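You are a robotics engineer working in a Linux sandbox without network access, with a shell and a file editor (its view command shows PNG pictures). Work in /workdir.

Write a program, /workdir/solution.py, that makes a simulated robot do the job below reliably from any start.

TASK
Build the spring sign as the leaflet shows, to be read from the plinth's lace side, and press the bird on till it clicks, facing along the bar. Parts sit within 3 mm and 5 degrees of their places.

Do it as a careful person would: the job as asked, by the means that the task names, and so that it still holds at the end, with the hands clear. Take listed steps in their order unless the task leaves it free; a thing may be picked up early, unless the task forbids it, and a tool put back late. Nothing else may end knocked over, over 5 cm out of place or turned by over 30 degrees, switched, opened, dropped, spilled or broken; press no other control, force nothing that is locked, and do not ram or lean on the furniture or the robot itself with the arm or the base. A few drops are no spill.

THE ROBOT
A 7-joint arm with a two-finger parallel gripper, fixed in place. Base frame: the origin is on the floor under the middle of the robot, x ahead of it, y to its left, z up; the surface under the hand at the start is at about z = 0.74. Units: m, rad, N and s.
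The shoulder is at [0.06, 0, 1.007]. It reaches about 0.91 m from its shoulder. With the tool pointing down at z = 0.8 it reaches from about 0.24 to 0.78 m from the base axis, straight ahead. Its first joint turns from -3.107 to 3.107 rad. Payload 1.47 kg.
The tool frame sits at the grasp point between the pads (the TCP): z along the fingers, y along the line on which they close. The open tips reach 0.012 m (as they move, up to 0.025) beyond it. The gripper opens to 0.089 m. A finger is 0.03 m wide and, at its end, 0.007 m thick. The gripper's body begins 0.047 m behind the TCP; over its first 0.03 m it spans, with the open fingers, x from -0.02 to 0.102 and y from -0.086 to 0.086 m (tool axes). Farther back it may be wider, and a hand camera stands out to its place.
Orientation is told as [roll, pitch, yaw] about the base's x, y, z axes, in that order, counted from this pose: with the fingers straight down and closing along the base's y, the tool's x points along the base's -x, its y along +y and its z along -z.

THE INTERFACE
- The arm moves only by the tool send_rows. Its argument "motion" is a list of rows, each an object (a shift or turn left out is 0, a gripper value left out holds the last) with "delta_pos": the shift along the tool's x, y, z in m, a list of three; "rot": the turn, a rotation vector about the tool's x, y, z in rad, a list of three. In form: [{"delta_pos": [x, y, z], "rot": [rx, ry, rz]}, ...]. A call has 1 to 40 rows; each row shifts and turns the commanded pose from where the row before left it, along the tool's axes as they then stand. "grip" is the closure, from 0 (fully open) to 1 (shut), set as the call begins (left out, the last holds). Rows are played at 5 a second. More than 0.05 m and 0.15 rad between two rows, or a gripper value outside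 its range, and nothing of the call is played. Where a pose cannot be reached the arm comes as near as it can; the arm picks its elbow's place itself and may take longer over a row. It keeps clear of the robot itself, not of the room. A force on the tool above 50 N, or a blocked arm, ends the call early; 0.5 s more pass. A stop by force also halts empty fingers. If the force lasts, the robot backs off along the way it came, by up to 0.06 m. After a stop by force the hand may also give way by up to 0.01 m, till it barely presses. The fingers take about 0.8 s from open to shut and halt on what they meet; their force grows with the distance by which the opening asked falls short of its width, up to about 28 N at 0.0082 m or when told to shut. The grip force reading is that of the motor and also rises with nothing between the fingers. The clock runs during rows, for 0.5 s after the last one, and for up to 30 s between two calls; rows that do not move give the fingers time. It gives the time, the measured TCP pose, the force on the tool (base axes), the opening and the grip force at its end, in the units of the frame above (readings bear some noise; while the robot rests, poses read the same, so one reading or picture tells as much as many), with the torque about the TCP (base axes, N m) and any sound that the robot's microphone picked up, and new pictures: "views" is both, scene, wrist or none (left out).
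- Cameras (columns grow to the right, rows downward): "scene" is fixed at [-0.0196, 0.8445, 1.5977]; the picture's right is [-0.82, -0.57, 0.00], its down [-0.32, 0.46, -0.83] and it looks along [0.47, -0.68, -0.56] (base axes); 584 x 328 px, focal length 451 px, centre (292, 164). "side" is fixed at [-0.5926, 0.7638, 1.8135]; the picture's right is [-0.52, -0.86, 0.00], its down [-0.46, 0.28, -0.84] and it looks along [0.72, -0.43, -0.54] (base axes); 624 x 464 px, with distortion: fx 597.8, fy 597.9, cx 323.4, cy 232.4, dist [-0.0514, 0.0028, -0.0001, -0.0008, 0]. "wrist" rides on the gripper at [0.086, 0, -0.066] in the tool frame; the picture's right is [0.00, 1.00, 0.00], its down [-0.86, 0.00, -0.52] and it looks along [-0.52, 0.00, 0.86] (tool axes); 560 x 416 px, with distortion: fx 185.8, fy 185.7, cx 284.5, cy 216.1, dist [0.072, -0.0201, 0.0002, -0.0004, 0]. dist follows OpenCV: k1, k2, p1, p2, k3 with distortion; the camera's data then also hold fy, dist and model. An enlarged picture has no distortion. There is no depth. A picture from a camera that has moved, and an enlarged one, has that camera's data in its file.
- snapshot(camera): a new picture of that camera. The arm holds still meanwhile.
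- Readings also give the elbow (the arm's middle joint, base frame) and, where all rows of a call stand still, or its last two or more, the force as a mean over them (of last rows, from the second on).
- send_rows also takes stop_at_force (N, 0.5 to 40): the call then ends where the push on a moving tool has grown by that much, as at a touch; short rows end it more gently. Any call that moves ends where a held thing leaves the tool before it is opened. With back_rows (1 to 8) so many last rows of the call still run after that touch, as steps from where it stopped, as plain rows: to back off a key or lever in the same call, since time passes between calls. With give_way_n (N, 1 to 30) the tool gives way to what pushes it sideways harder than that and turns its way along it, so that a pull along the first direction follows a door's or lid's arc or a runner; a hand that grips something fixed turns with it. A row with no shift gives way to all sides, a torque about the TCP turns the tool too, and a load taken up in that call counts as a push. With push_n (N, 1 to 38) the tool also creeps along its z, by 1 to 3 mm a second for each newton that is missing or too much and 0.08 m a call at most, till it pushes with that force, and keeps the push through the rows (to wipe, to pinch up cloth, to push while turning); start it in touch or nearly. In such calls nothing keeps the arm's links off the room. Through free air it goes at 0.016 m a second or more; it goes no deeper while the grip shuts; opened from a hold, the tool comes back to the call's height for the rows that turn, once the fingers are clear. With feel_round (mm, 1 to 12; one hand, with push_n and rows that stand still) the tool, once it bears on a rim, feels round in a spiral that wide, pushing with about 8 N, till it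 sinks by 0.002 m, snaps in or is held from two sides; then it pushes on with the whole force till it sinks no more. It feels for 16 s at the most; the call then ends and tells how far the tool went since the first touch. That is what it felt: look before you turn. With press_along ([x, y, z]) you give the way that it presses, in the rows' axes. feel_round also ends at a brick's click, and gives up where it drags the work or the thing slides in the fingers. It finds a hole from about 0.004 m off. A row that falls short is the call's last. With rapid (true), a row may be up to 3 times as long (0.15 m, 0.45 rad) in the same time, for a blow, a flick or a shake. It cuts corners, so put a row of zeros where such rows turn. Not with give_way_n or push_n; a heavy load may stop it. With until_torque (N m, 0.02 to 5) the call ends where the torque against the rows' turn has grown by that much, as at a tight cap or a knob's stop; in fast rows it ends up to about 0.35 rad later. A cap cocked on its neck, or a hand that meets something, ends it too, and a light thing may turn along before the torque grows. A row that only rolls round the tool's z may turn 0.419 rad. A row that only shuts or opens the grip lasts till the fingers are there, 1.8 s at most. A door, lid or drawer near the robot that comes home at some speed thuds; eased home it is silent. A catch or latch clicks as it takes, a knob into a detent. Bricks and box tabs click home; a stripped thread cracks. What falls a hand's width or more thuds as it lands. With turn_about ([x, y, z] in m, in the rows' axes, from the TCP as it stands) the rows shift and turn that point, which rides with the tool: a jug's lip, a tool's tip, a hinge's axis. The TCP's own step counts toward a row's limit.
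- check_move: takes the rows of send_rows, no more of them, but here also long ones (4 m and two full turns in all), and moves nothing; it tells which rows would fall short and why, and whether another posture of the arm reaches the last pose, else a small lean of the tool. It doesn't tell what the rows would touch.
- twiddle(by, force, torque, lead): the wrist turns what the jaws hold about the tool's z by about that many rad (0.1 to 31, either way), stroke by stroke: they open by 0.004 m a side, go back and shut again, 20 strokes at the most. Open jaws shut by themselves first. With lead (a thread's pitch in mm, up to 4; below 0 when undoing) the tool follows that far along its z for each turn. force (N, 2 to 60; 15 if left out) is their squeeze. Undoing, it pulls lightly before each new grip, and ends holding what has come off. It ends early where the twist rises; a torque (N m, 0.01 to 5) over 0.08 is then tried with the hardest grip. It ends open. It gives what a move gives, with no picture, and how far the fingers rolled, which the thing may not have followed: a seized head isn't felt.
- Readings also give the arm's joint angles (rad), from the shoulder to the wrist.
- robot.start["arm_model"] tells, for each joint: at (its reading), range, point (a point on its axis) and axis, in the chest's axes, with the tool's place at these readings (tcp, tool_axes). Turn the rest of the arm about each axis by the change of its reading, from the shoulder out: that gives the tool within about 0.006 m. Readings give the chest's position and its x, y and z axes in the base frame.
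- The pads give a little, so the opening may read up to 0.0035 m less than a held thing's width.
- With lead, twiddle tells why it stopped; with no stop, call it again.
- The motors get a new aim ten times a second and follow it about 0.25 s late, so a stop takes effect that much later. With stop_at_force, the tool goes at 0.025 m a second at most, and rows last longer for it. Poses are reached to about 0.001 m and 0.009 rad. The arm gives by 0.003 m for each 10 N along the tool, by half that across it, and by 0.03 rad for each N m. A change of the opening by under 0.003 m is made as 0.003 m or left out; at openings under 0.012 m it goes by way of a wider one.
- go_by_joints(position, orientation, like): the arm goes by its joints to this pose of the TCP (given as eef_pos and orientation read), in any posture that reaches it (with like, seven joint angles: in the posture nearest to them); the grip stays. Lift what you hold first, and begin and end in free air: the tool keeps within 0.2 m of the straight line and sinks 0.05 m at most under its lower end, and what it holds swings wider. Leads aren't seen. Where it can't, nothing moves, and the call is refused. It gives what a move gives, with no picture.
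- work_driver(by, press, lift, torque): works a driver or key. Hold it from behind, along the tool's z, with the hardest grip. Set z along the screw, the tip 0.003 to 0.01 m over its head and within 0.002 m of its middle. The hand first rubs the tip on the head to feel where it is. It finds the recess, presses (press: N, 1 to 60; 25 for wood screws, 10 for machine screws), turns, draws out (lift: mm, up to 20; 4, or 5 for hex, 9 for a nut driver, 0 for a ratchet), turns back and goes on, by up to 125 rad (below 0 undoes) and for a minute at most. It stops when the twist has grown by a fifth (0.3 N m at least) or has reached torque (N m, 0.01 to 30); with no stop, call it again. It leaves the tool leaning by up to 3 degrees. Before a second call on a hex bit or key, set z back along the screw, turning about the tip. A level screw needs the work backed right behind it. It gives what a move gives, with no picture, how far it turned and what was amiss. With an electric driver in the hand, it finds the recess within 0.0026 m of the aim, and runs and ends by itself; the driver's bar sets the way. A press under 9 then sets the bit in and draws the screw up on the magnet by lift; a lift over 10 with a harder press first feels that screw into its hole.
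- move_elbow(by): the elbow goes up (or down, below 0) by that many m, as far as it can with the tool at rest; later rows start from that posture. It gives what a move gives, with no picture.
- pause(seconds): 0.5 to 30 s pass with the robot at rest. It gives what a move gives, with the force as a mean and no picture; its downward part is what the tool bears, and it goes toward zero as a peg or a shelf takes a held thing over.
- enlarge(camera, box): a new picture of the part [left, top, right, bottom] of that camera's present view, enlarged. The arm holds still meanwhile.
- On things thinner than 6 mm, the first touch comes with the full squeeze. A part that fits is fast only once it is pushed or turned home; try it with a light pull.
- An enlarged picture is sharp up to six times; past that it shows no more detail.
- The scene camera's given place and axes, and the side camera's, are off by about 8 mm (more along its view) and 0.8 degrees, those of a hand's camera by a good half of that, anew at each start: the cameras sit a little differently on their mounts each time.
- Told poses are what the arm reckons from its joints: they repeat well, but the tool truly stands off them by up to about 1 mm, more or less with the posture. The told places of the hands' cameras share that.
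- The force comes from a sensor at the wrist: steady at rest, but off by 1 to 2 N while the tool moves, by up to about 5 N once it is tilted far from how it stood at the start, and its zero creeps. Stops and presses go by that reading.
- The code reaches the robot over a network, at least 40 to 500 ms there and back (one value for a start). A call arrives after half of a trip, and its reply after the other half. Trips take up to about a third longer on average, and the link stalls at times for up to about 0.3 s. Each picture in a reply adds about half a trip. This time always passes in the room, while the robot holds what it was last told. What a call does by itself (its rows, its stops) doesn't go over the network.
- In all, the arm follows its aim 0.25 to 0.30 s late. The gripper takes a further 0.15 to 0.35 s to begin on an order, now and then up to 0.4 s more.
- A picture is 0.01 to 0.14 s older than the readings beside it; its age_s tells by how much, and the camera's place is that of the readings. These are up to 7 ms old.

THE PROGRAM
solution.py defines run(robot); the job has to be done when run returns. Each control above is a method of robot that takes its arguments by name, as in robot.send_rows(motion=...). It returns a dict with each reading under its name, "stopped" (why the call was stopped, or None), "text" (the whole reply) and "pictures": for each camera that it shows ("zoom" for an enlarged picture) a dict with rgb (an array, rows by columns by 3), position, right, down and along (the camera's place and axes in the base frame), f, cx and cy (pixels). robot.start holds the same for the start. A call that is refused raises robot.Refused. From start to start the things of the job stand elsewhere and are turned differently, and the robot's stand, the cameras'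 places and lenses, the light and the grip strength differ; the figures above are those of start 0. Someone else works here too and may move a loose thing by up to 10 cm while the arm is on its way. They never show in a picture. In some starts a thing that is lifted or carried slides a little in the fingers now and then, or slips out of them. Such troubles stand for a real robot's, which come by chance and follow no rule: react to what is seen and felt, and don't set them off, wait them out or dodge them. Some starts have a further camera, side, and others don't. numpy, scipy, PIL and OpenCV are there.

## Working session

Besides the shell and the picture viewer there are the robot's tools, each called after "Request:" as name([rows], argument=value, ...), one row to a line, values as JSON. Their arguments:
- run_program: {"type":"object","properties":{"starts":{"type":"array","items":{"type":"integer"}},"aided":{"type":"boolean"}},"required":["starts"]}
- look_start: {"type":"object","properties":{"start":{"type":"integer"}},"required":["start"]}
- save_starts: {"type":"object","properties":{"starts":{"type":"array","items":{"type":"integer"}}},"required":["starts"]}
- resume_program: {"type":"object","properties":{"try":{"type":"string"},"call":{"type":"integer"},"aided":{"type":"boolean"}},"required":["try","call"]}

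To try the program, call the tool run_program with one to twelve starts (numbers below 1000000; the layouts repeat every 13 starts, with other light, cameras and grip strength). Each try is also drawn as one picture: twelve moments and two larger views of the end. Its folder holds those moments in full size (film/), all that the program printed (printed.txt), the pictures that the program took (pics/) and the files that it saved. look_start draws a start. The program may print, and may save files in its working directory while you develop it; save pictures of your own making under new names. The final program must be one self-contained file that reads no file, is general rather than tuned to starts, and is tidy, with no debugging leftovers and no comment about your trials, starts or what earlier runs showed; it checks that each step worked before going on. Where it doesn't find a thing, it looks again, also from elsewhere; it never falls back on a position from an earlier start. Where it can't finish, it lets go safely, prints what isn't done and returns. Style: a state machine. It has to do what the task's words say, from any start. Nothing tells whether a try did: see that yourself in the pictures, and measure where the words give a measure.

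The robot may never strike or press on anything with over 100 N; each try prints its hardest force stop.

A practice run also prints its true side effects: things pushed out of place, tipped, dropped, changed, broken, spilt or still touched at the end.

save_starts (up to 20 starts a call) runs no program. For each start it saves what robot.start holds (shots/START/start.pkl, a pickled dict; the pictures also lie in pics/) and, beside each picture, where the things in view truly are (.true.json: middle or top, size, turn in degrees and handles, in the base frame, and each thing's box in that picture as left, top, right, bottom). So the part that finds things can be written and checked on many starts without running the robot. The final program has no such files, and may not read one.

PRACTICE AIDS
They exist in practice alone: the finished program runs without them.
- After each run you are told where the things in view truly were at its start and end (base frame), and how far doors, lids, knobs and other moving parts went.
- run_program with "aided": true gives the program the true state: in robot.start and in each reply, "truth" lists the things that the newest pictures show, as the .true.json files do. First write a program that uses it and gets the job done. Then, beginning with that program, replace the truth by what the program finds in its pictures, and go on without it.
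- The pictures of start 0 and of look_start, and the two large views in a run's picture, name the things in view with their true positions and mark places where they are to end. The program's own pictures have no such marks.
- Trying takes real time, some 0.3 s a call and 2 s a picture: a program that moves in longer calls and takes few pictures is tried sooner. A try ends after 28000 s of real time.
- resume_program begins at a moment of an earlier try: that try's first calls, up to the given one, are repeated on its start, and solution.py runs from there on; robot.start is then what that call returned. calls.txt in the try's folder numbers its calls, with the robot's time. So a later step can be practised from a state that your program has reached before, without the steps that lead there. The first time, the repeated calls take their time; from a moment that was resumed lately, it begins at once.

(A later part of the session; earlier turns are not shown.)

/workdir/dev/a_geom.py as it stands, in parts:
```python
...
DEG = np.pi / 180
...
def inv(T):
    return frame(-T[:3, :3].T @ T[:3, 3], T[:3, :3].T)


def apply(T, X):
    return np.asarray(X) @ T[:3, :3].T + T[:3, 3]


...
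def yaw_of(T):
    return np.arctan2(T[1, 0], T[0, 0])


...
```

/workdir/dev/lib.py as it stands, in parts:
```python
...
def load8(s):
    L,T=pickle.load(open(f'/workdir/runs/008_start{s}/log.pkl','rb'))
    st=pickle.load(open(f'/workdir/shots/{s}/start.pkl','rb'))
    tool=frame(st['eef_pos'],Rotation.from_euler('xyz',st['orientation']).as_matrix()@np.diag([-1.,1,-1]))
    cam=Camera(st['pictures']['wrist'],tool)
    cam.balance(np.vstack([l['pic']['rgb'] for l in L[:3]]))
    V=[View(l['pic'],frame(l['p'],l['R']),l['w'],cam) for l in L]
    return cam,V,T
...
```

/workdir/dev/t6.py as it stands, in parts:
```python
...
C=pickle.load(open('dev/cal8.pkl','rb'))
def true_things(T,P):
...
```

```bash
cd /workdir && cat runs/011_start3/notes.txt | cut -c1-220; ls runs/011_start3 | head -20; cat runs/011_start3/printed.txt
```

```text
  3 went : short 0 mm 0.00 q [ 2.1  1.5 -2.1  2.2  1.3  1.4 -0.2] to (460.0 270.0 1040.0 | 173.5 -0.0 48.0)
 24 calibrated : sup 1.00 lace [np.float64(0.9707207207207207), None] plinth (637.7 3.7 739.8 | -0.0 -0.1 -78.6)
 25 found leaflet: lead 0.18 (813.6 -31.3 742.2 | -0.1 -0.1 -77.3)
 25 found bar: lead 0.48 (755.2 27.8 739.8 | 0.0 -0.0 -78.6)
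 26 found post holder: lead 0.52 (701.6 341.8 739.8 | 0.0 -0.0 -51.6)
 27 found S: lead 0.10 (581.5 -270.9 739.8 | 0.0 0.0 136.2)
 28 found P: lead 0.25 (500.4 188.3 739.8 | 0.0 -0.0 10.0)
 30 found R: lead 0.29 (722.7 -254.5 739.8 | -0.0 -0.0 50.4)
 31 found tulip: lead 0.51 (640.2 305.6 739.8 | 0.0 0.0 31.8)
 32 found N: lead 0.05 (637.8 -335.8 739.8 | -0.1 -0.0 -55.6)
 33 found G: lead 0.08 (465.0 135.0 739.8 | 0.0 0.0 150.5)
 33 found left post: lead 1.00 (685.8 361.0 745.8 | -0.1 0.3 -51.6)
 33 found right post: lead 1.00 (717.3 322.0 745.8 | -0.0 0.0 -51.6)
 34 found bird: lead 0.24 (451.7 -206.8 752.7 | 17.1 -128.7 -110.0)
 39 located S: lead 0.22 (578.7 -270.1 739.8 | -0.0 -0.0 137.1) #1 #2
 39 planned S: w12 final True cost 0.3 tilt 0>0 end (614.0 121.4 755.6 | -0.0 -0.1 -78.6)
 41 hover S: sup 0.68 like 0.62 d (-0.9 -1.1 -0.1 | 0.0 0.0 -2.5) #3
 46 closed S: w 12.0 err (0.1 0.3 -0.3 | -0.2 -0.2 -0.3) F [ 0.2 -0.3  0.2] q [-0.8  0.6  0.4  1.7 -0.3  0.9 -2.6]
 48 hold S: sup 0.94 w 12.0 d (4.6 -1.3 -14.4 | -0.5 -6.5 0.8) #4
 60 hold S: sup 0.85 w 12.0 d (-0.0 0.0 0.1 | 0.0 0.0 0.1) #5
 63 hold S: sup 0.86 w 12.0 d (-0.0 0.1 -0.0 | 0.1 -0.1 0.1) #6
 63 base S: 1.00 (-0.3 0.9 -0.6 | 0.0 -0.0 0.0)
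 64 lined S: off (-0.3 0.4 -0.1 | -0.2 0.0 -0.3)
 65 sunk S: off (-0.4 0.4 14.8 | -0.2 0.0 -0.3) F [-0.5 -0.2  0. ] stopped in row 4: the force on the tool changed by as much a
 82 sunk S: off (-1.2 -3.5 0.1 | 1.2 0.1 -0.3) F [ 4.7 -2.6  9.2] 
 82 told S: clock: 151.4
eef_pos: [0.6107, 0.1176, 0.8339]
orientation: [-0.025, -0.117, 1.756]
wrist_force: [4.7, -2.6, 9.2]
mean force: [1.66, -0.48, 7.28]
wrist_torque:  []
 87 verified S: sup 0.87 off (-1.6 -0.9 0.2 | 0.2 -0.2 0.2) #7 #8
 89 went P: short 1 mm 0.00 q [ 1.1  0.1 -1.   2.2  0.1  0.9 -0.3] to (511.1 87.4 910.9 | 176.3 36.1 0.0)
 90 located P: lead 0.59 (501.4 189.5 739.8 | 0.0 0.0 10.5) #9 #10
 90 planned P: w12 final True cost 0.0 tilt 0>0 end (623.5 74.3 755.7 | -0.0 -0.1 -78.6)
 91 went P: short 1 mm 0.01 q [ 1.3  0.3 -0.9  2.1  0.3  0.9  0. ] to (501.4 189.4 864.0 | -179.2 -16.5 0.0)
 91 hover P: sup 0.97 like 0.74 d (1.0 -1.2 -0.1 | -0.1 0.0 -0.3) #11
 94 closed P: w 12.0 err (-0.4 -0.5 -0.2 | -0.4 0.0 0.1) F [0.3 0.  0. ] q [ 1.2  0.4 -0.8  2.2  0.4  0.7 -0.1]
 97 hold P: sup 1.00 w 12.0 d (-0.4 0.1 0.3 | 0.0 0.5 0.3) #12
101 went P: short 1 mm 0.01 q [ 0.9  0.7 -1.   1.7  0.7  1.1  1.1] to (623.8 75.0 865.9 | 138.3 -114.2 0.3)
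102 hold P: sup 0.99 w 12.0 d (-0.1 -0.1 -0.1 | -0.1 -0.1 0.1) #13
105 hold P: sup 1.00 w 12.0 d (0.1 0.0 0.1 | 0.0 -0.0 0.0) #14
105 base P: 0.95 (-0.1 -1.4 -0.1 | 0.0 0.0 0.5)
108 lined P: off (-0.0 -0.5 0.1 | -0.1 -0.3 -0.1)
110 sunk P: off (-0.9 -0.2 0.8 | -0.1 -0.2 -0.0) F [ 0.6 -0.1  0.8] stopped in row 7: the force on the tool changed by as much a
112 went P: short 1 mm 0.00 q [ 1.3  0.4 -1.3  2.   0.5  1.1  1.2] to (557.5 58.1 927.6 | 135.5 -118.5 0.0)
114 went P: short 0 mm 0.01 q [ 2.3  0.5 -1.8  2.6  0.2  0.2  0.8] to (489.4 127.7 893.5 | 162.8 -32.2 50.4)
114 verified P: sup 0.92 off (-1.2 -1.3 0.6 | 0.1 -0.2 0.3) #15 #16
118 located R: lead 0.69 (721.5 -254.3 739.8 | -0.1 0.0 50.5) #17 #18
118 planned R: w12 final True cost 0.4 tilt 0>0 end (633.0 27.3 755.8 | -0.0 -0.1 -78.6)
120 hover R: sup 0.98 like 0.86 d (-0.8 -0.0 -0.1 | -0.0 0.0 -0.1) #19
123 closed R: w 12.0 err (0.1 0.5 0.0 | -0.1 0.1 0.0) F [ 0.3  0.2 -0.3] q [-0.4  1.1  0.1  0.8 -0.1  1.2 -1.2]
126 hold R: sup 0.93 w 12.0 d (-0.3 -0.7 0.2 | 0.3 0.5 0.5) #20
132 hold R: sup 0.97 w 12.0 d (0.0 -0.1 -0.0 | -0.1 -0.1 0.1) #21
134 hold R: sup 0.99 w 12.0 d (0.0 0.1 -0.0 | 0.0 -0.0 -0.1) #22
134 base R: 1.00 (-0.0 -1.6 -0.2 | 0.0 -0.0 0.4)
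138 lined R: off (-0.6 0.6 -0.5 | 0.0 -0.0 -0.0)
139 sunk R: off (-0.2 0.0 0.2 | 0.0 -0.0 -0.1) F [0.4 0.1 0.3] stopped in row 7: the force on the tool changed by as much a
144 verified R: sup 0.86 off (-0.7 -0.9 -0.2 | -0.0 -0.1 0.3) #23 #24
148 located tulip: lead 0.60 (643.6 306.2 739.8 | 0.0 -0.0 -148.8) #25 #26
148 planned tulip: w12 final True cost 0.3 tilt 0>0 end (642.4 -19.8 755.8 | -0.1 0.0 101.4)
151 went tulip: short 1 mm 0.01 q [-0.   1.   0.9  1.2 -0.7  1.3 -2.9] to (643.6 306.3 864.0 | -48.4 173.4 -0.0)
152 hover tulip: sup 0.85 like 0.62 d (-0.1 -0.0 0.1 | 0.0 0.0 -0.3) #27
155 closed tulip: w 12.7 err (-0.3 0.3 -0.6 | 0.2 0.3 0.1) F [ 0.5  0.4 -0.2] q [-0.   1.   0.8  1.2 -0.8  1.2 -2.8]
157 hold tulip: sup 0.91 w 12.7 d (0.1 -0.4 -4.0 | 0.1 0.9 0.1) #28
163 hold tulip: sup 0.80 w 12.7 d (0.0 0.2 0.3 | 0.3 0.4 0.1) #29
166 hold tulip: sup 0.66 w 12.7 d (0.5 -0.2 0.3 | -0.2 -0.7 0.3) #30
166 base tulip: 1.00 (0.0 -2.0 -1.0 | 0.0 0.0 0.5)
169 lined tulip: off (0.7 -0.8 -0.1 | -0.4 -0.2 0.1)
171 sunk tulip: off (0.6 -1.2 1.9 | -0.4 -0.1 0.1) F [ 0.7  0.  -0.2] stopped in row 7: the force on the tool changed by as much a
175 went tulip: short 1 mm 0.01 q [-0.9  0.1  0.8  2.2 -0.1  0.9 -2. ] to (527.2 -37.7 893.3 | 92.6 154.4 0.0)
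175 verified tulip: sup 0.87 off (0.7 1.8 -0.0 | 0.2 0.3 0.0) #31 #32
179 located N: lead 0.19 (635.7 -334.8 739.8 | 0.0 -0.0 -55.3) #33 #34
179 planned N: w12 final True cost 0.0 tilt 0>0 end (651.9 -66.8 755.9 | -0.0 -0.1 -78.6)
181 hover N: sup 0.94 like 0.80 d (-0.0 0.1 -0.2 | 0.0 -0.0 0.2) #35
184 closed N: w 12.0 err (0.3 0.2 -0.1 | 0.1 0.3 -0.0) F [ 0.5  0.3 -0.7] q [-0.5  0.9 -0.   1.3  0.   1.   0.4]
186 hold N: sup 0.99 w 12.0 d (-0.5 -0.2 0.1 | 0.6 0.1 0.3) #36
189 hold N: sup 0.93 w 12.0 d (0.3 -0.0 -0.0 | -0.1 -0.2 0.1) #37
192 hold N: sup 0.93 w 12.0 d (0.0 0.0 0.0 | -0.0 -0.0 -0.1) #38
192 base N: 0.95 (-0.2 -2.5 -0.4 | 0.0 0.1 0.6)
195 lined N: off (-0.2 -0.3 -0.4 | 0.0 -0.0 0.3)
196 sunk N: off (-0.0 -0.1 0.0 | 0.0 -0.0 0.3) F [0.8 0.5 0. ] stopped in row 7: the force on the tool changed by as much a
201 verified N: sup 0.96 off (-1.2 -0.5 -0.7 | -0.0 0.1 1.0) #39 #40
204 located G: lead 0.17 (466.2 136.6 739.8 | -0.0 -0.1 150.2) #41 #42
204 planned G: w12 final True cost 0.0 tilt 0>0 end (661.4 -113.9 756.0 | -0.0 -0.1 -78.6)
205 went G: short 2 mm 0.01 q [ 1.2  0.  -0.9  2.3  0.   0.8 -2.3] to (466.2 136.6 864.0 | 46.3 173.9 0.1)
206 hover G: sup 0.94 like 0.82 d (-0.7 -0.1 -0.4 | 0.1 0.1 0.5) #43
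209 closed G: w 12.0 err (0.3 0.2 0.3 | 0.2 -0.1 -0.2) F [ 1.  -0.1 -0.2] q [ 1.2  0.2 -0.8  2.4  0.3  0.6 -2.5]
212 hold G: sup 0.94 w 12.0 d (-0.7 -0.4 0.5 | 0.1 1.0 0.7) #44
219 went G: short 1 mm 0.01 q [ 0.6  0.9 -1.1  1.5  0.8  1.2  0.7] to (661.7 -113.6 865.5 | 138.3 -114.3 1.2)
220 hold G: sup 0.99 w 12.0 d (0.3 -0.2 0.3 | -0.0 0.0 0.4) #45
222 hold G: sup 0.98 w 12.0 d (-0.0 0.2 -0.0 | 0.1 -0.0 -0.3) #46
222 base G: 0.93 (-0.4 -2.5 0.5 | 0.0 0.0 0.5)
225 lined G: off (0.3 -0.5 1.0 | -0.3 -0.0 0.3)
226 sunk G: off (0.3 -0.3 0.3 | -0.3 -0.0 0.3) F [0.6 0.1 0.3] stopped in row 8: the force on the tool changed by as much a
229 went G: short 1 mm 0.01 q [ 0.8  0.6 -1.3  1.8  0.7  1.2  0.5] to (580.1 -134.1 928.0 | 146.8 -104.2 0.0)
230 went G: short 2 mm 0.01 q [ 1.6  0.7 -1.5  2.4  0.7  0.4  0.3] to (553.3 -20.0 893.8 | 151.4 -56.3 46.8)
230 verified G: sup 0.92 off (-0.7 -1.0 1.1 | 0.1 -0.1 0.5) #47 #48
231 went left post: short 1 mm 0.00 q [ 1.7  1.1 -1.3  1.5  0.6  1.   1. ] to (554.7 417.6 904.2 | 158.4 -42.5 49.0)
233 located left post: lead 1.00 (689.5 361.4 745.8 | -0.0 -0.2 -51.6) #49 #50
234 planned left post: w12 final True cost 0.2 tilt 15>15 end (606.7 157.7 755.5 | -0.1 0.1 161.4)
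235 hover left post: sup 0.98 like 0.69 d (0.5 0.2 0.0 | -0.1 0.0 0.1) #51
238 closed left post: w 12.0 err (0.0 -0.6 0.0 | 0.1 -0.2 0.2) F [ 0.7  0.1 -0.4] q [ 0.9  0.9 -0.7  1.2  0.7  1.  -0.8]
239 hold left post: sup 0.97 w 12.0 d (1.1 -0.1 -0.1 | 0.0 -0.5 0.1) #52
242 went left post: short 2 mm 0.00 q [ 1.4  0.6 -1.2  1.9  0.5  0.8  0.3] to (603.9 159.3 923.4 | 173.7 -28.9 23.4)
242 hold left post: sup 0.97 w 12.0 d (-0.1 -0.2 0.3 | -0.1 -0.0 0.1) #53
244 hold left post: sup 0.96 w 12.0 d (0.0 -0.1 -0.0 | -0.0 -0.0 0.1) #54
244 base left post: 0.99 (0.4 -0.4 -0.1 | 0.0 -0.0 0.5)
246 lined left post: off (-0.9 -0.4 -0.1 | -0.1 0.2 -0.3)
247 sunk left post: off (-0.5 -0.6 15.9 | -0.1 0.2 -0.3) F [ 0.8  0.3 -0.6] stopped in row 4: the force on the tool changed by as much a
258 sunk left post: off (-0.6 0.2 -0.4 | 0.1 1.0 -1.0) F [ 2.  -0.7  8. ] 
258 told left post: clock: 538.8
eef_pos: [0.6007, 0.1591, 0.8765]
orientation: [0.002, 0.285, 2.801]
wrist_force: [2.0, -0.7, 8.0]
mean force: [0.71, -0.13, 6.71]
wrist_torque: [- []
261 went left post: short 1 mm 0.00 q [ 1.7  0.5 -1.6  2.2  0.6  1.1  1.1] to (504.7 95.6 911.3 | 143.8 -108.2 0.0)
262 went left post: short 0 mm 0.01 q [ 2.   0.9 -1.5  2.1  0.4  0.9  1.1] to (498.0 253.2 913.4 | 149.2 -60.1 46.1)
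263 verified left post: sup 0.71 off (1.7 -0.1 -0.1 | -0.0 0.2 -39.9) #55 #56
264 went right post: short 1 mm 0.00 q [ 1.6  1.1 -1.2  1.5  0.5  1.   1.1] to (587.2 380.3 904.2 | 156.0 -47.6 48.3)
265 located right post: lead 1.00 (720.0 321.5 745.8 | -0.2 -0.2 -51.6) #57 #58
266 planned right post: w12 final True cost 0.2 tilt 14>14 end (668.7 -150.2 756.1 | -0.0 -0.1 -108.6)
267 hover right post: sup 0.98 like 0.64 d (0.6 1.3 -0.0 | -0.0 -0.0 -0.1) #59
269 closed right post: w 12.0 err (-0.2 -0.0 -0.2 | -0.0 -0.1 -0.0) F [ 0.9  0.5 -0.4] q [ 0.7  0.9 -0.5  1.2  0.6  1.  -0.5]
270 hold right post: sup 0.99 w 12.0 d (0.2 -0.3 -0.0 | -0.5 -0.4 0.1) #60
273 hold right post: sup 1.00 w 12.0 d (0.1 0.2 -0.3 | 0.1 0.1 0.1) #61
275 hold right post: sup 1.00 w 12.0 d (0.0 0.1 -0.1 | 0.0 -0.0 0.1) #62
275 base right post: 0.98 (0.6 -2.6 -0.5 | 0.0 0.1 0.4)
275 lined right post: off (-0.4 0.2 -0.3 | -0.0 -0.2 -0.2)
276 sunk right post: off (-0.4 0.9 -0.4 | -0.0 -0.3 -0.2) F [0.7 0.  0. ] stopped in row 8: the force on the tool changed by as much a
281 verified right post: sup 0.57 off (0.5 -1.6 -2.8 | -0.0 -0.1 5.2) #63 #64
285 located bar: lead 0.70 (755.4 27.6 739.8 | 0.1 -0.1 -78.6) #65 #66
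285 planned bar: w22 final True cost 0.1 tilt 0>0 end (635.9 4.4 863.8 | 0.0 0.0 -78.6)
288 hover bar: sup 0.64 like 0.76 d (1.4 1.0 0.4 | -0.0 -0.0 -0.1) #67
292 closed bar: w 22.0 err (-0.9 -0.2 -0.3 | -0.0 0.0 -0.3) F [ 0.4 -0.2 -0.6] q [-0.3  1.1  0.6  1.  -0.6  1.2 -1.5]
294 hold bar: sup 0.93 w 22.0 d (-0.9 -0.0 -1.1 | -0.3 -0.2 0.5) #68
295 went bar: short 1 mm 0.00 q [-0.7  0.5  0.9  1.6 -0.4  1.2 -1.5] to (635.9 2.5 946.4 | 114.1 139.2 0.7)
297 hold bar: sup 0.92 w 22.0 d (-0.3 -0.1 0.1 | -0.2 0.1 -0.0) #69
299 hold bar: sup 0.91 w 22.0 d (0.4 -0.1 -0.3 | -0.2 -0.1 0.1) #70
299 base bar: 1.00 (0.0 -1.6 -0.0 | 0.0 0.0 0.6)
301 lined bar: off (0.1 -0.1 0.3 | 0.0 -0.4 0.1)
302 sunk bar: off (0.3 0.1 4.2 | 0.2 0.2 -0.0) F [ 1.1  0.  -0.1] stopped in row 5: the force on the tool changed by as much a
312 sunk bar: off (-2.3 -0.3 4.0 | 0.6 0.1 -0.6) F [ 0.9 -0.4  5.8] 
312 told bar: clock: 672.0
eef_pos: [0.6331, 0.0043, 0.9085]
orientation: [0.023, 0.005, -1.374]
wrist_force: [0.9, -0.4, 5.8]
mean force: [1.01, -0.25, 5.81]
wrist_torque: [ []
315 went bar: short 1 mm 0.01 q [-1.3  0.1  0.8  1.9  0.6  1.2 -1.8] to (550.4 -131.7 1018.2 | -135.8 -79.4 -42.0)
318 verified bar: sup 0.91 off (1.1 -0.6 -2.6 | 0.5 -0.3 0.4) #71 #72
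321 located bird: lead 0.69 (451.7 -204.3 752.7 | 17.0 -128.8 -110.0) #73 #74
322 planned bird: w55 final False cost 4.6 tilt 59>40 end (463.3 -200.0 739.8 | 0.0 0.0 0.0)
323 went bird: short 1 mm 0.00 q [-1.6 -1.   1.8  2.7 -0.3  0.1  1.8] to (439.9 -160.6 826.7 | 105.1 -80.5 59.4)
324 hover bird: sup 0.99 like 0.89 d (0.4 -0.4 -0.6 | 0.0 -0.1 0.0) #75
326 closed bird: w 55.2 err (0.5 -0.2 -0.3 | 0.3 0.2 0.3) F [ 0.7  0.1 -1.1] q [-1.8 -1.2  2.   2.7 -0.2  0.   2. ]
327 hold bird: sup 0.96 w 55.2 d (0.2 -0.1 -0.2 | -0.2 0.3 0.2) #76
calls.txt
d001_loc_S.jpg
d002_loc_S.jpg
d003_hover_S.jpg
d004_hold_S.jpg
d005_hold_S.jpg
d006_hold_S.jpg
d007_ver_S.jpg
d008_ver_S.jpg
d009_loc_P.jpg
d010_loc_P.jpg
d011_hover_P.jpg
d012_hold_P.jpg
d013_hold_P.jpg
d014_hold_P.jpg
d015_ver_P.jpg
d016_ver_P.jpg
d017_loc_R.jpg
d018_loc_R.jpg
d019_hover_R.jpg
Trouble while trying to bring it over where it is to go: stopped in row 32: the held thing left the tool; the commanded pose is now the measured one
```

```bash
cd /workdir && cat dev/t9.py; cat dev/t6.py | head -40; ls dev; cat lay.py; ls v | head -50
```

```text
__name__='x'
exec(open('/workdir/dev/t6.py').read())
t0=time.time()
def kit():
    bar=bar_part()
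    return [letter_part(n,i) for i,n in enumerate(LETTERS)]+[post_part('post0',0),post_part('post1',1),bar,bird_part(bar)]
K=kit();print([(p.name,len(p.grasps)) for p in K],time.time()-t0)
for s in map(int,sys.argv[1:]):
    cam,V,T=load8(s);cam.mount,P=C[s];th=true_things(T,P);tb=Table(V[:3],.74)
    kin=Kinematics(pickle.load(open(f'shots/{s}/start.pkl','rb')))
    line=''
    for p in K:
        t0=time.time();p.pose=th[p.name][1];line+=f'| {p.name} '
        for hop in range(4):
            bodies=[b for n,b in th.items() if n!=p.name]
            m=plan_move(p,P@p.place,bodies,tb,kin)
            if m is None: line+='NONE ';break
            a,b=m.start@m.grasp.entry,m.end@m.grasp.tool
            line+='[%sw%d %d>%d c%.1f] '%('' if m.grasp.entry is m.grasp.tool else 'SL ',m.grasp.width/MM,np.arccos(-a[2,2])/DEG+.5,np.arccos(min(1,-b[2,2]))/DEG+.5,m.cost)
            p.pose=m.end
            if m.final: break
        th[p.name]=p.shape,P@p.place
        if time.time()-t0>2: line+='%ds '%(time.time()-t0)
    print(s,line.replace('[w12 0>0 c0.0] ','. '))
exec(open('/workdir/dev/lib.py').read())
C=pickle.load(open('dev/cal8.pkl','rb'))
def true_things(T,P):
    o={'plinth':(PLINTH,P)}
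    for n,t in T.items():
        c=t['centre'];y=t['yaw']*DEG
        if n in NAMES: o[NAMES[n]]=LETTERS[NAMES[n]],flat_frame(c[0],c[1],.74,y)
        elif n=='hello bar': o['bar']=BAR,flat_frame(c[0],c[1],.74,y)
        elif n=='post holder': o['holder']=HOLDER,flat_frame(c[0],c[1],.74,y)
        elif n.startswith('sign post'): o['post'+str(len([k for k in o if k[:4]=='post']))]=POST,flat_frame(c[0],c[1],.746,y)
        elif n=='wooden bird':
            R=rot((0,0,y))@rot((99*DEG,0,0));o['bird']=BIRD,frame(c-R@BIRD.middle,R)
        elif 'leaflet' in n:
            R=rot((0,0,y));o['leaflet']=LEAFLET,frame(c-R@LEAFLET.middle,R)
    return o
if __name__=='__main__':
  st={}
  for s in C:
    cam,V,T=load8(s);cam.mount,P=C[s];th=true_things(T,P)
    for v in V[:3]:
        outs={n:v.outline(sh.prisms,p)>0 for n,(sh,p) in th.items()}
        g=np.percentile(v.hsv[2][v.clear_of_hand],25)
        for n,(sh,p) in th.items():
            oth=np.any([o for k,o in outs.items() if k!=n],0)
            for i,pr in enumerate(sh.prisms):
                m=v.outline([pr],p)
                for j,q in enumerate(sh.prisms):
                    if j!=i and (pr.colour=='wood' or q.colour=='red'): m[v.outline([q],p)>0]=0
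                m=(cv2.erode(m,np.ones((3,3)))>0)&~oth&v.clear_of_hand
                if m.sum()>15: st.setdefault((pr.colour or n) if pr.colour!='white' else n[:4],{}).setdefault(s,[]).append((v.hsv[:,m]/np.array([1,1,g])[:,None]).T)
        m=~np.any(list(outs.values()),0)&v.clear_of_hand;m[:,:150]=m[:,400:]=0;m[300:]=0
        st.setdefault('table',{}).setdefault(s,[]).append((v.hsv[:,m]/np.array([1,1,g])[:,None]).T)
  for c,d in st.items():
    A=[np.vstack(x) for x in d.values()]
    if c in('red','pink'):
        for a in A: a[:,0]=(a[:,0]+180)%360-180
    q=np.array([np.percentile(a,[7,50,93],axis=0) for a in A])
    print(c.ljust(8),'hue',np.round([q[:,0,0].min(),np.median(q[:,1,0]),q[:,2,0].max()]),'sat',np.round([q[:,0,1].min(),q[:,1,1].min(),np.median(q[:,1,1]),q[:,2,1].max()],2),'val',np.round([q[:,0,2].min(),q[:,1,2].min(),np.median(q[:,1,2]),q[:,2,2].max()],2))
  ims=[]
  for s in (4,8):
a_geom.py
b_solid.py
c_cat.py
cal8.pkl
cal_cam.pkl
cal_eef.pkl
d_view.py
e1.py
e2.py
e3.py
e4.py
e5.py
e_find.py
f_arm.py
g_plan.py
h_machine.py
kin0.py
lib.py
t1.py
t2.py
t3.py
t4.py
t5.py
t6.py
t7.py
t8.py
t9.py
v1.py
x1.py
z_note.py
import json,glob,pickle,numpy as np
for s in range(20):
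    T={}
    for f in glob.glob(f'shots/{s}/pics/*.true.json'):
        for t in json.load(open(f))['things']:
            T[(t['name'],tuple(t['centre']))]=t
    d=pickle.load(open(f'shots/{s}/start.pkl','rb'))
    print('START',s,d['eef_pos'],d['orientation'],'chest',d['chest position'],{k:(v['rgb'].shape[:2],round(v['f']),np.round(v['position'],2).tolist()) for k,v in d['pictures'].items()})
    for k in sorted(T):
        t=T[k];print('   ',t['name'].ljust(14),t['centre'],t['size'],t['yaw'],t['tilt'],t['foot_top_z'],{a:b for a,b in t.items() if a not in('name','centre','size','yaw','tilt','foot_top_z','box')} or '')
a.png
b.png
c.png
o1.txt
o2.txt
```

View /workdir/start0/pics/000_scene.png

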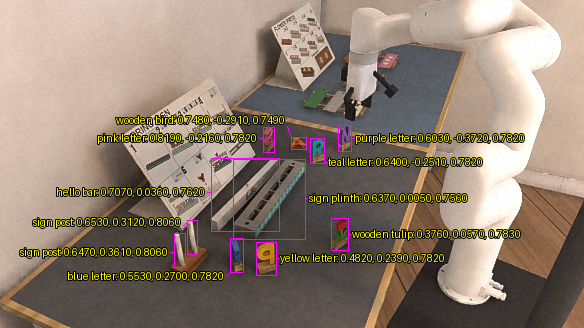

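```bash
cd /workdir && ls runs/011_start3 runs/011_start3/film | tail -40 | tr '\n' ' '; tail -22 runs/011_start3/calls.txt | cut -c1-200; python3 mont.py v/a.png 2 640 runs/011_start3/d073* runs/011_start3/d074* runs/011_start3/d075* runs/011_start3/d076*; cat mont.py
```

```text
d057_loc_right_post.jpg d058_loc_right_post.jpg d059_hover_right_post.jpg d060_hold_right_post.jpg d061_hold_right_post.jpg d062_hold_right_post.jpg d063_ver_right_post.jpg d064_ver_right_post.jpg d065_loc_bar.jpg d066_loc_bar.jpg d067_hover_bar.jpg d068_hold_bar.jpg d069_hold_bar.jpg d070_hold_bar.jpg d071_ver_bar.jpg d072_ver_bar.jpg d073_loc_bird.jpg d074_loc_bird.jpg d075_hover_bird.jpg d076_hold_bird.jpg film film.png notes.txt pics printed.txt solution.py  runs/011_start3/film: 00_0s.png 01_28s.png 02_60s.png 03_100s.png 04_133s.png 05_178s.png 06_237s.png 07_300s.png 08_376s.png 09_475s.png 10_597s.png 11_726s.png 302 672.0 s send_rows
303 674.0 s send_rows
304 676.5 s send_rows
305 678.8 s send_rows
306 682.2 s send_rows
307 682.7 s enlarge
308 688.0 s send_rows
309 688.7 s enlarge
310 692.1 s send_rows
311 692.7 s enlarge
312 697.7 s send_rows
313 698.1 s enlarge
314 703.8 s send_rows
315 704.2 s enlarge
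316 706.3 s send_rows
317 707.5 s send_rows
318 708.8 s send_rows
319 712.0 s send_rows
320 714.4 s send_rows
321 716.6 s send_rows
322 717.2 s enlarge
323 725.3 s send_rows
import sys,cv2,numpy as np
def mont(files,out,cols=2,w=None,label=True):
    ims=[cv2.imread(f) if isinstance(f,str) else f for f in files]
    if w: ims=[cv2.resize(i,(w,int(i.shape[0]*w/i.shape[1])),interpolation=cv2.INTER_CUBIC if w>i.shape[1] else cv2.INTER_AREA) for i in ims]
    H=max(i.shape[0] for i in ims);W=max(i.shape[1] for i in ims)
    rows=(len(ims)+cols-1)//cols
    M=np.zeros((rows*H,cols*W,3),np.uint8)
    for k,i in enumerate(ims):
        r,c=divmod(k,cols);M[r*H:r*H+i.shape[0],c*W:c*W+i.shape[1]]=i
        if label and isinstance(files[k],str): cv2.putText(M,'/'.join(files[k].split('/')[-3::2])[:-4],(c*W+3,r*H+12),0,.4,(0,255,255),1)
    cv2.imwrite(out,M)
if __name__=='__main__':
    mont(sys.argv[4:],sys.argv[1],int(sys.argv[2]),int(sys.argv[3]) or None)
```

View /workdir/v/a.png

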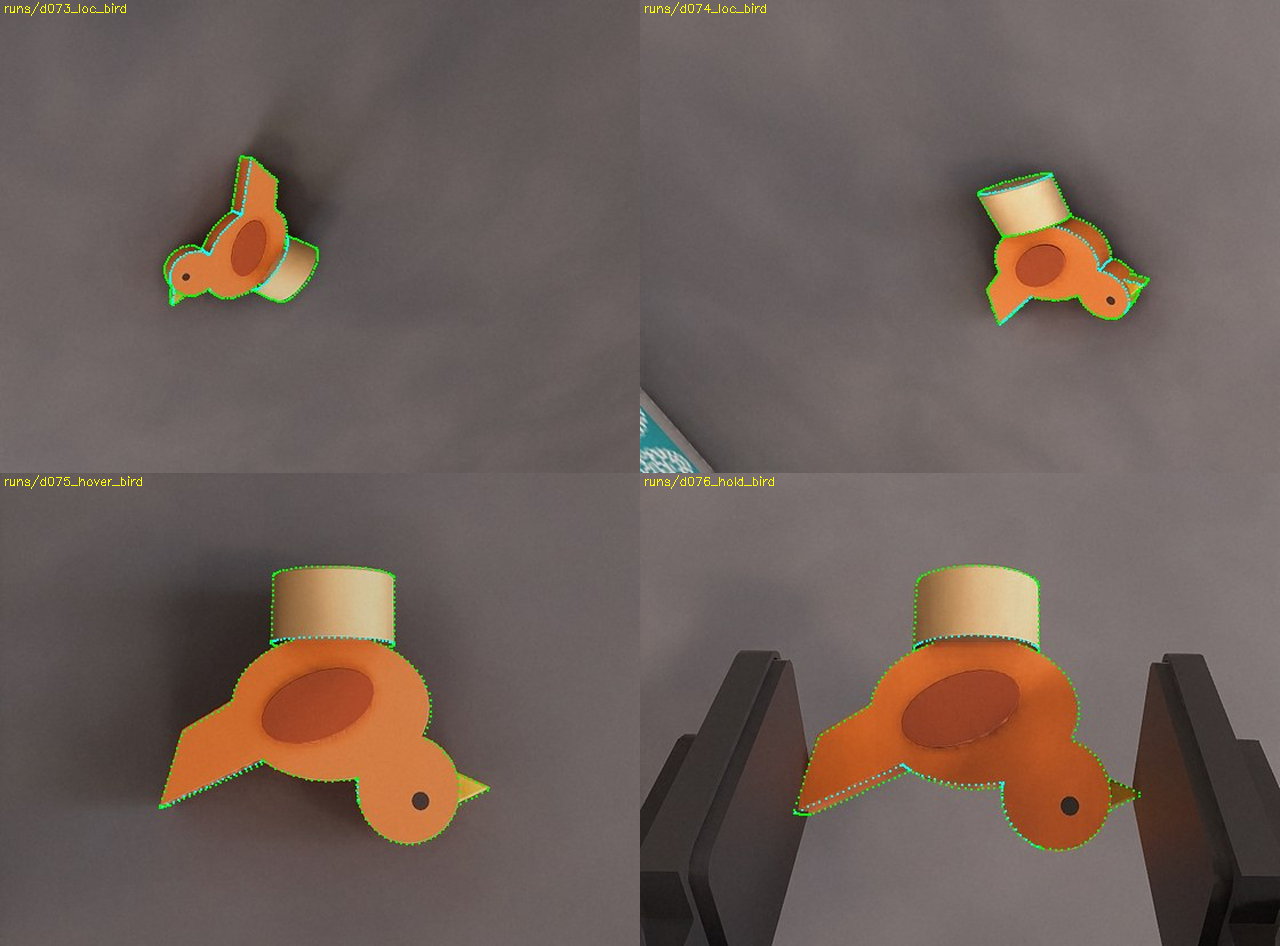

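```bash
cd /workdir && cat > dev/t10.py <<'EOF'
__name__='x'
exec(open('/workdir/dev/t6.py').read())
for s in range(13):
    cam,V,T=load8(s);cam.mount,P=C[s];th=true_things(T,P)
    B=inv(P)@th['bar'][1];L=inv(P)@th['leaflet'][1]
    ends=apply(B,[(-.172,0,0),(.172,0,0)])[:,:2]*1e3
    le=apply(L,[(-.21,0,0),(.21,0,0)])[:,:2]*1e3
    print(s,'plinth',P[:2,3],'bar ends',ends.round().tolist(),'leaflet foot',le.round().tolist(),'bird',th['bird'][1][:2,3],round(yaw_of(th['bird'][1])/DEG))
st=pickle.load(open('shots/0/start.pkl','rb'));print(st['arm_model']['range'],list(st))
EOF
OMP_NUM_THREADS=1 python3 dev/t10.py
```

```text
Traceback (most recent call last):
  File "/workdir/dev/t10.py", line 4, in <module>
    cam,V,T=load8(s);cam.mount,P=C[s];th=true_things(T,P)
            ~~~~~^^^
  File "<string>", line 8, in load8
FileNotFoundError: [Errno 2] No such file or directory: '/workdir/runs/008_start0/log.pkl'
```

```bash
cd /workdir && ls runs | tr '\n' ' '; sed -i 's/for s in range(13):/for s in C:/' dev/t10.py; OMP_NUM_THREADS=1 python3 dev/t10.py
```

```text
002_start1 003_start0 004_start0 005_start0 006_start0 007_start0 008_start1 008_start10 008_start11 008_start12 008_start2 008_start3 008_start4 008_start5 008_start6 008_start7 008_start8 008_start9 009_start3 010_start3 011_start3 1 plinth [ 0.638 -0.065] bar ends [[-144.0, 125.0], [198.0, 88.0]] leaflet foot [[-249.0, 206.0], [171.0, 190.0]] bird [ 0.512 -0.401] 50
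2 plinth [0.673 0.04 ] bar ends [[-210.0, 66.0], [134.0, 66.0]] leaflet foot [[-236.0, 165.0], [184.0, 173.0]] bird [ 0.558 -0.147] 67
3 plinth [0.638 0.004] bar ends [[-173.0, 120.0], [171.0, 119.0]] leaflet foot [[-142.0, 167.0], [278.0, 172.0]] bird [ 0.451 -0.204] -165
4 plinth [0.638 0.075] bar ends [[-192.0, 51.0], [150.0, 87.0]] leaflet foot [[-208.0, 165.0], [210.0, 202.0]] bird [ 0.886 -0.155] -78
6 plinth [0.636 0.004] bar ends [[-215.0, 37.0], [119.0, 120.0]] leaflet foot [[-184.0, 199.0], [235.0, 183.0]] bird [ 0.494 -0.119] 56
7 plinth [0.637 0.004] bar ends [[-146.0, 58.0], [198.0, 57.0]] leaflet foot [[-235.0, 191.0], [184.0, 160.0]] bird [ 0.815 -0.202] -40
8 plinth [0.639 0.004] bar ends [[-94.0, 119.0], [248.0, 82.0]] leaflet foot [[-205.0, 187.0], [215.0, 208.0]] bird [ 0.489 -0.242] -176
9 plinth [0.637 0.005] bar ends [[-124.0, 59.0], [219.0, 82.0]] leaflet foot [[-116.0, 213.0], [297.0, 139.0]] bird [ 0.448 -0.312] 66
10 plinth [0.638 0.004] bar ends [[-172.0, 119.0], [172.0, 119.0]] leaflet foot [[-168.0, 183.0], [249.0, 131.0]] bird [ 0.482 -0.102] -96
11 plinth [ 0.637 -0.066] bar ends [[-136.0, 97.0], [205.0, 49.0]] leaflet foot [[-88.0, 183.0], [332.0, 182.0]] bird [ 0.634 -0.408] -51
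12 plinth [0.637 0.004] bar ends [[-176.0, 53.0], [168.0, 64.0]] leaflet foot [[-233.0, 147.0], [187.0, 161.0]] bird [ 0.739 -0.32 ] 20
[[-3.05433, 3.05433], [-2.02458, 2.05949], [-3.05433, 3.05433], [-0.05236, 3.15905], [-3.05433, 3.05433], [-1.65806, 3.10669], [-3.05433, 3.05433]] ['stopped', 'text', 'clock', 'eef_pos', 'orientation', 'wrist_force', 'wrist_torque', 'grip_width', 'gripper_force', 'joint angles', 'elbow', 'chest position', 'chest axes', 'pictures', 'arm_model']
```

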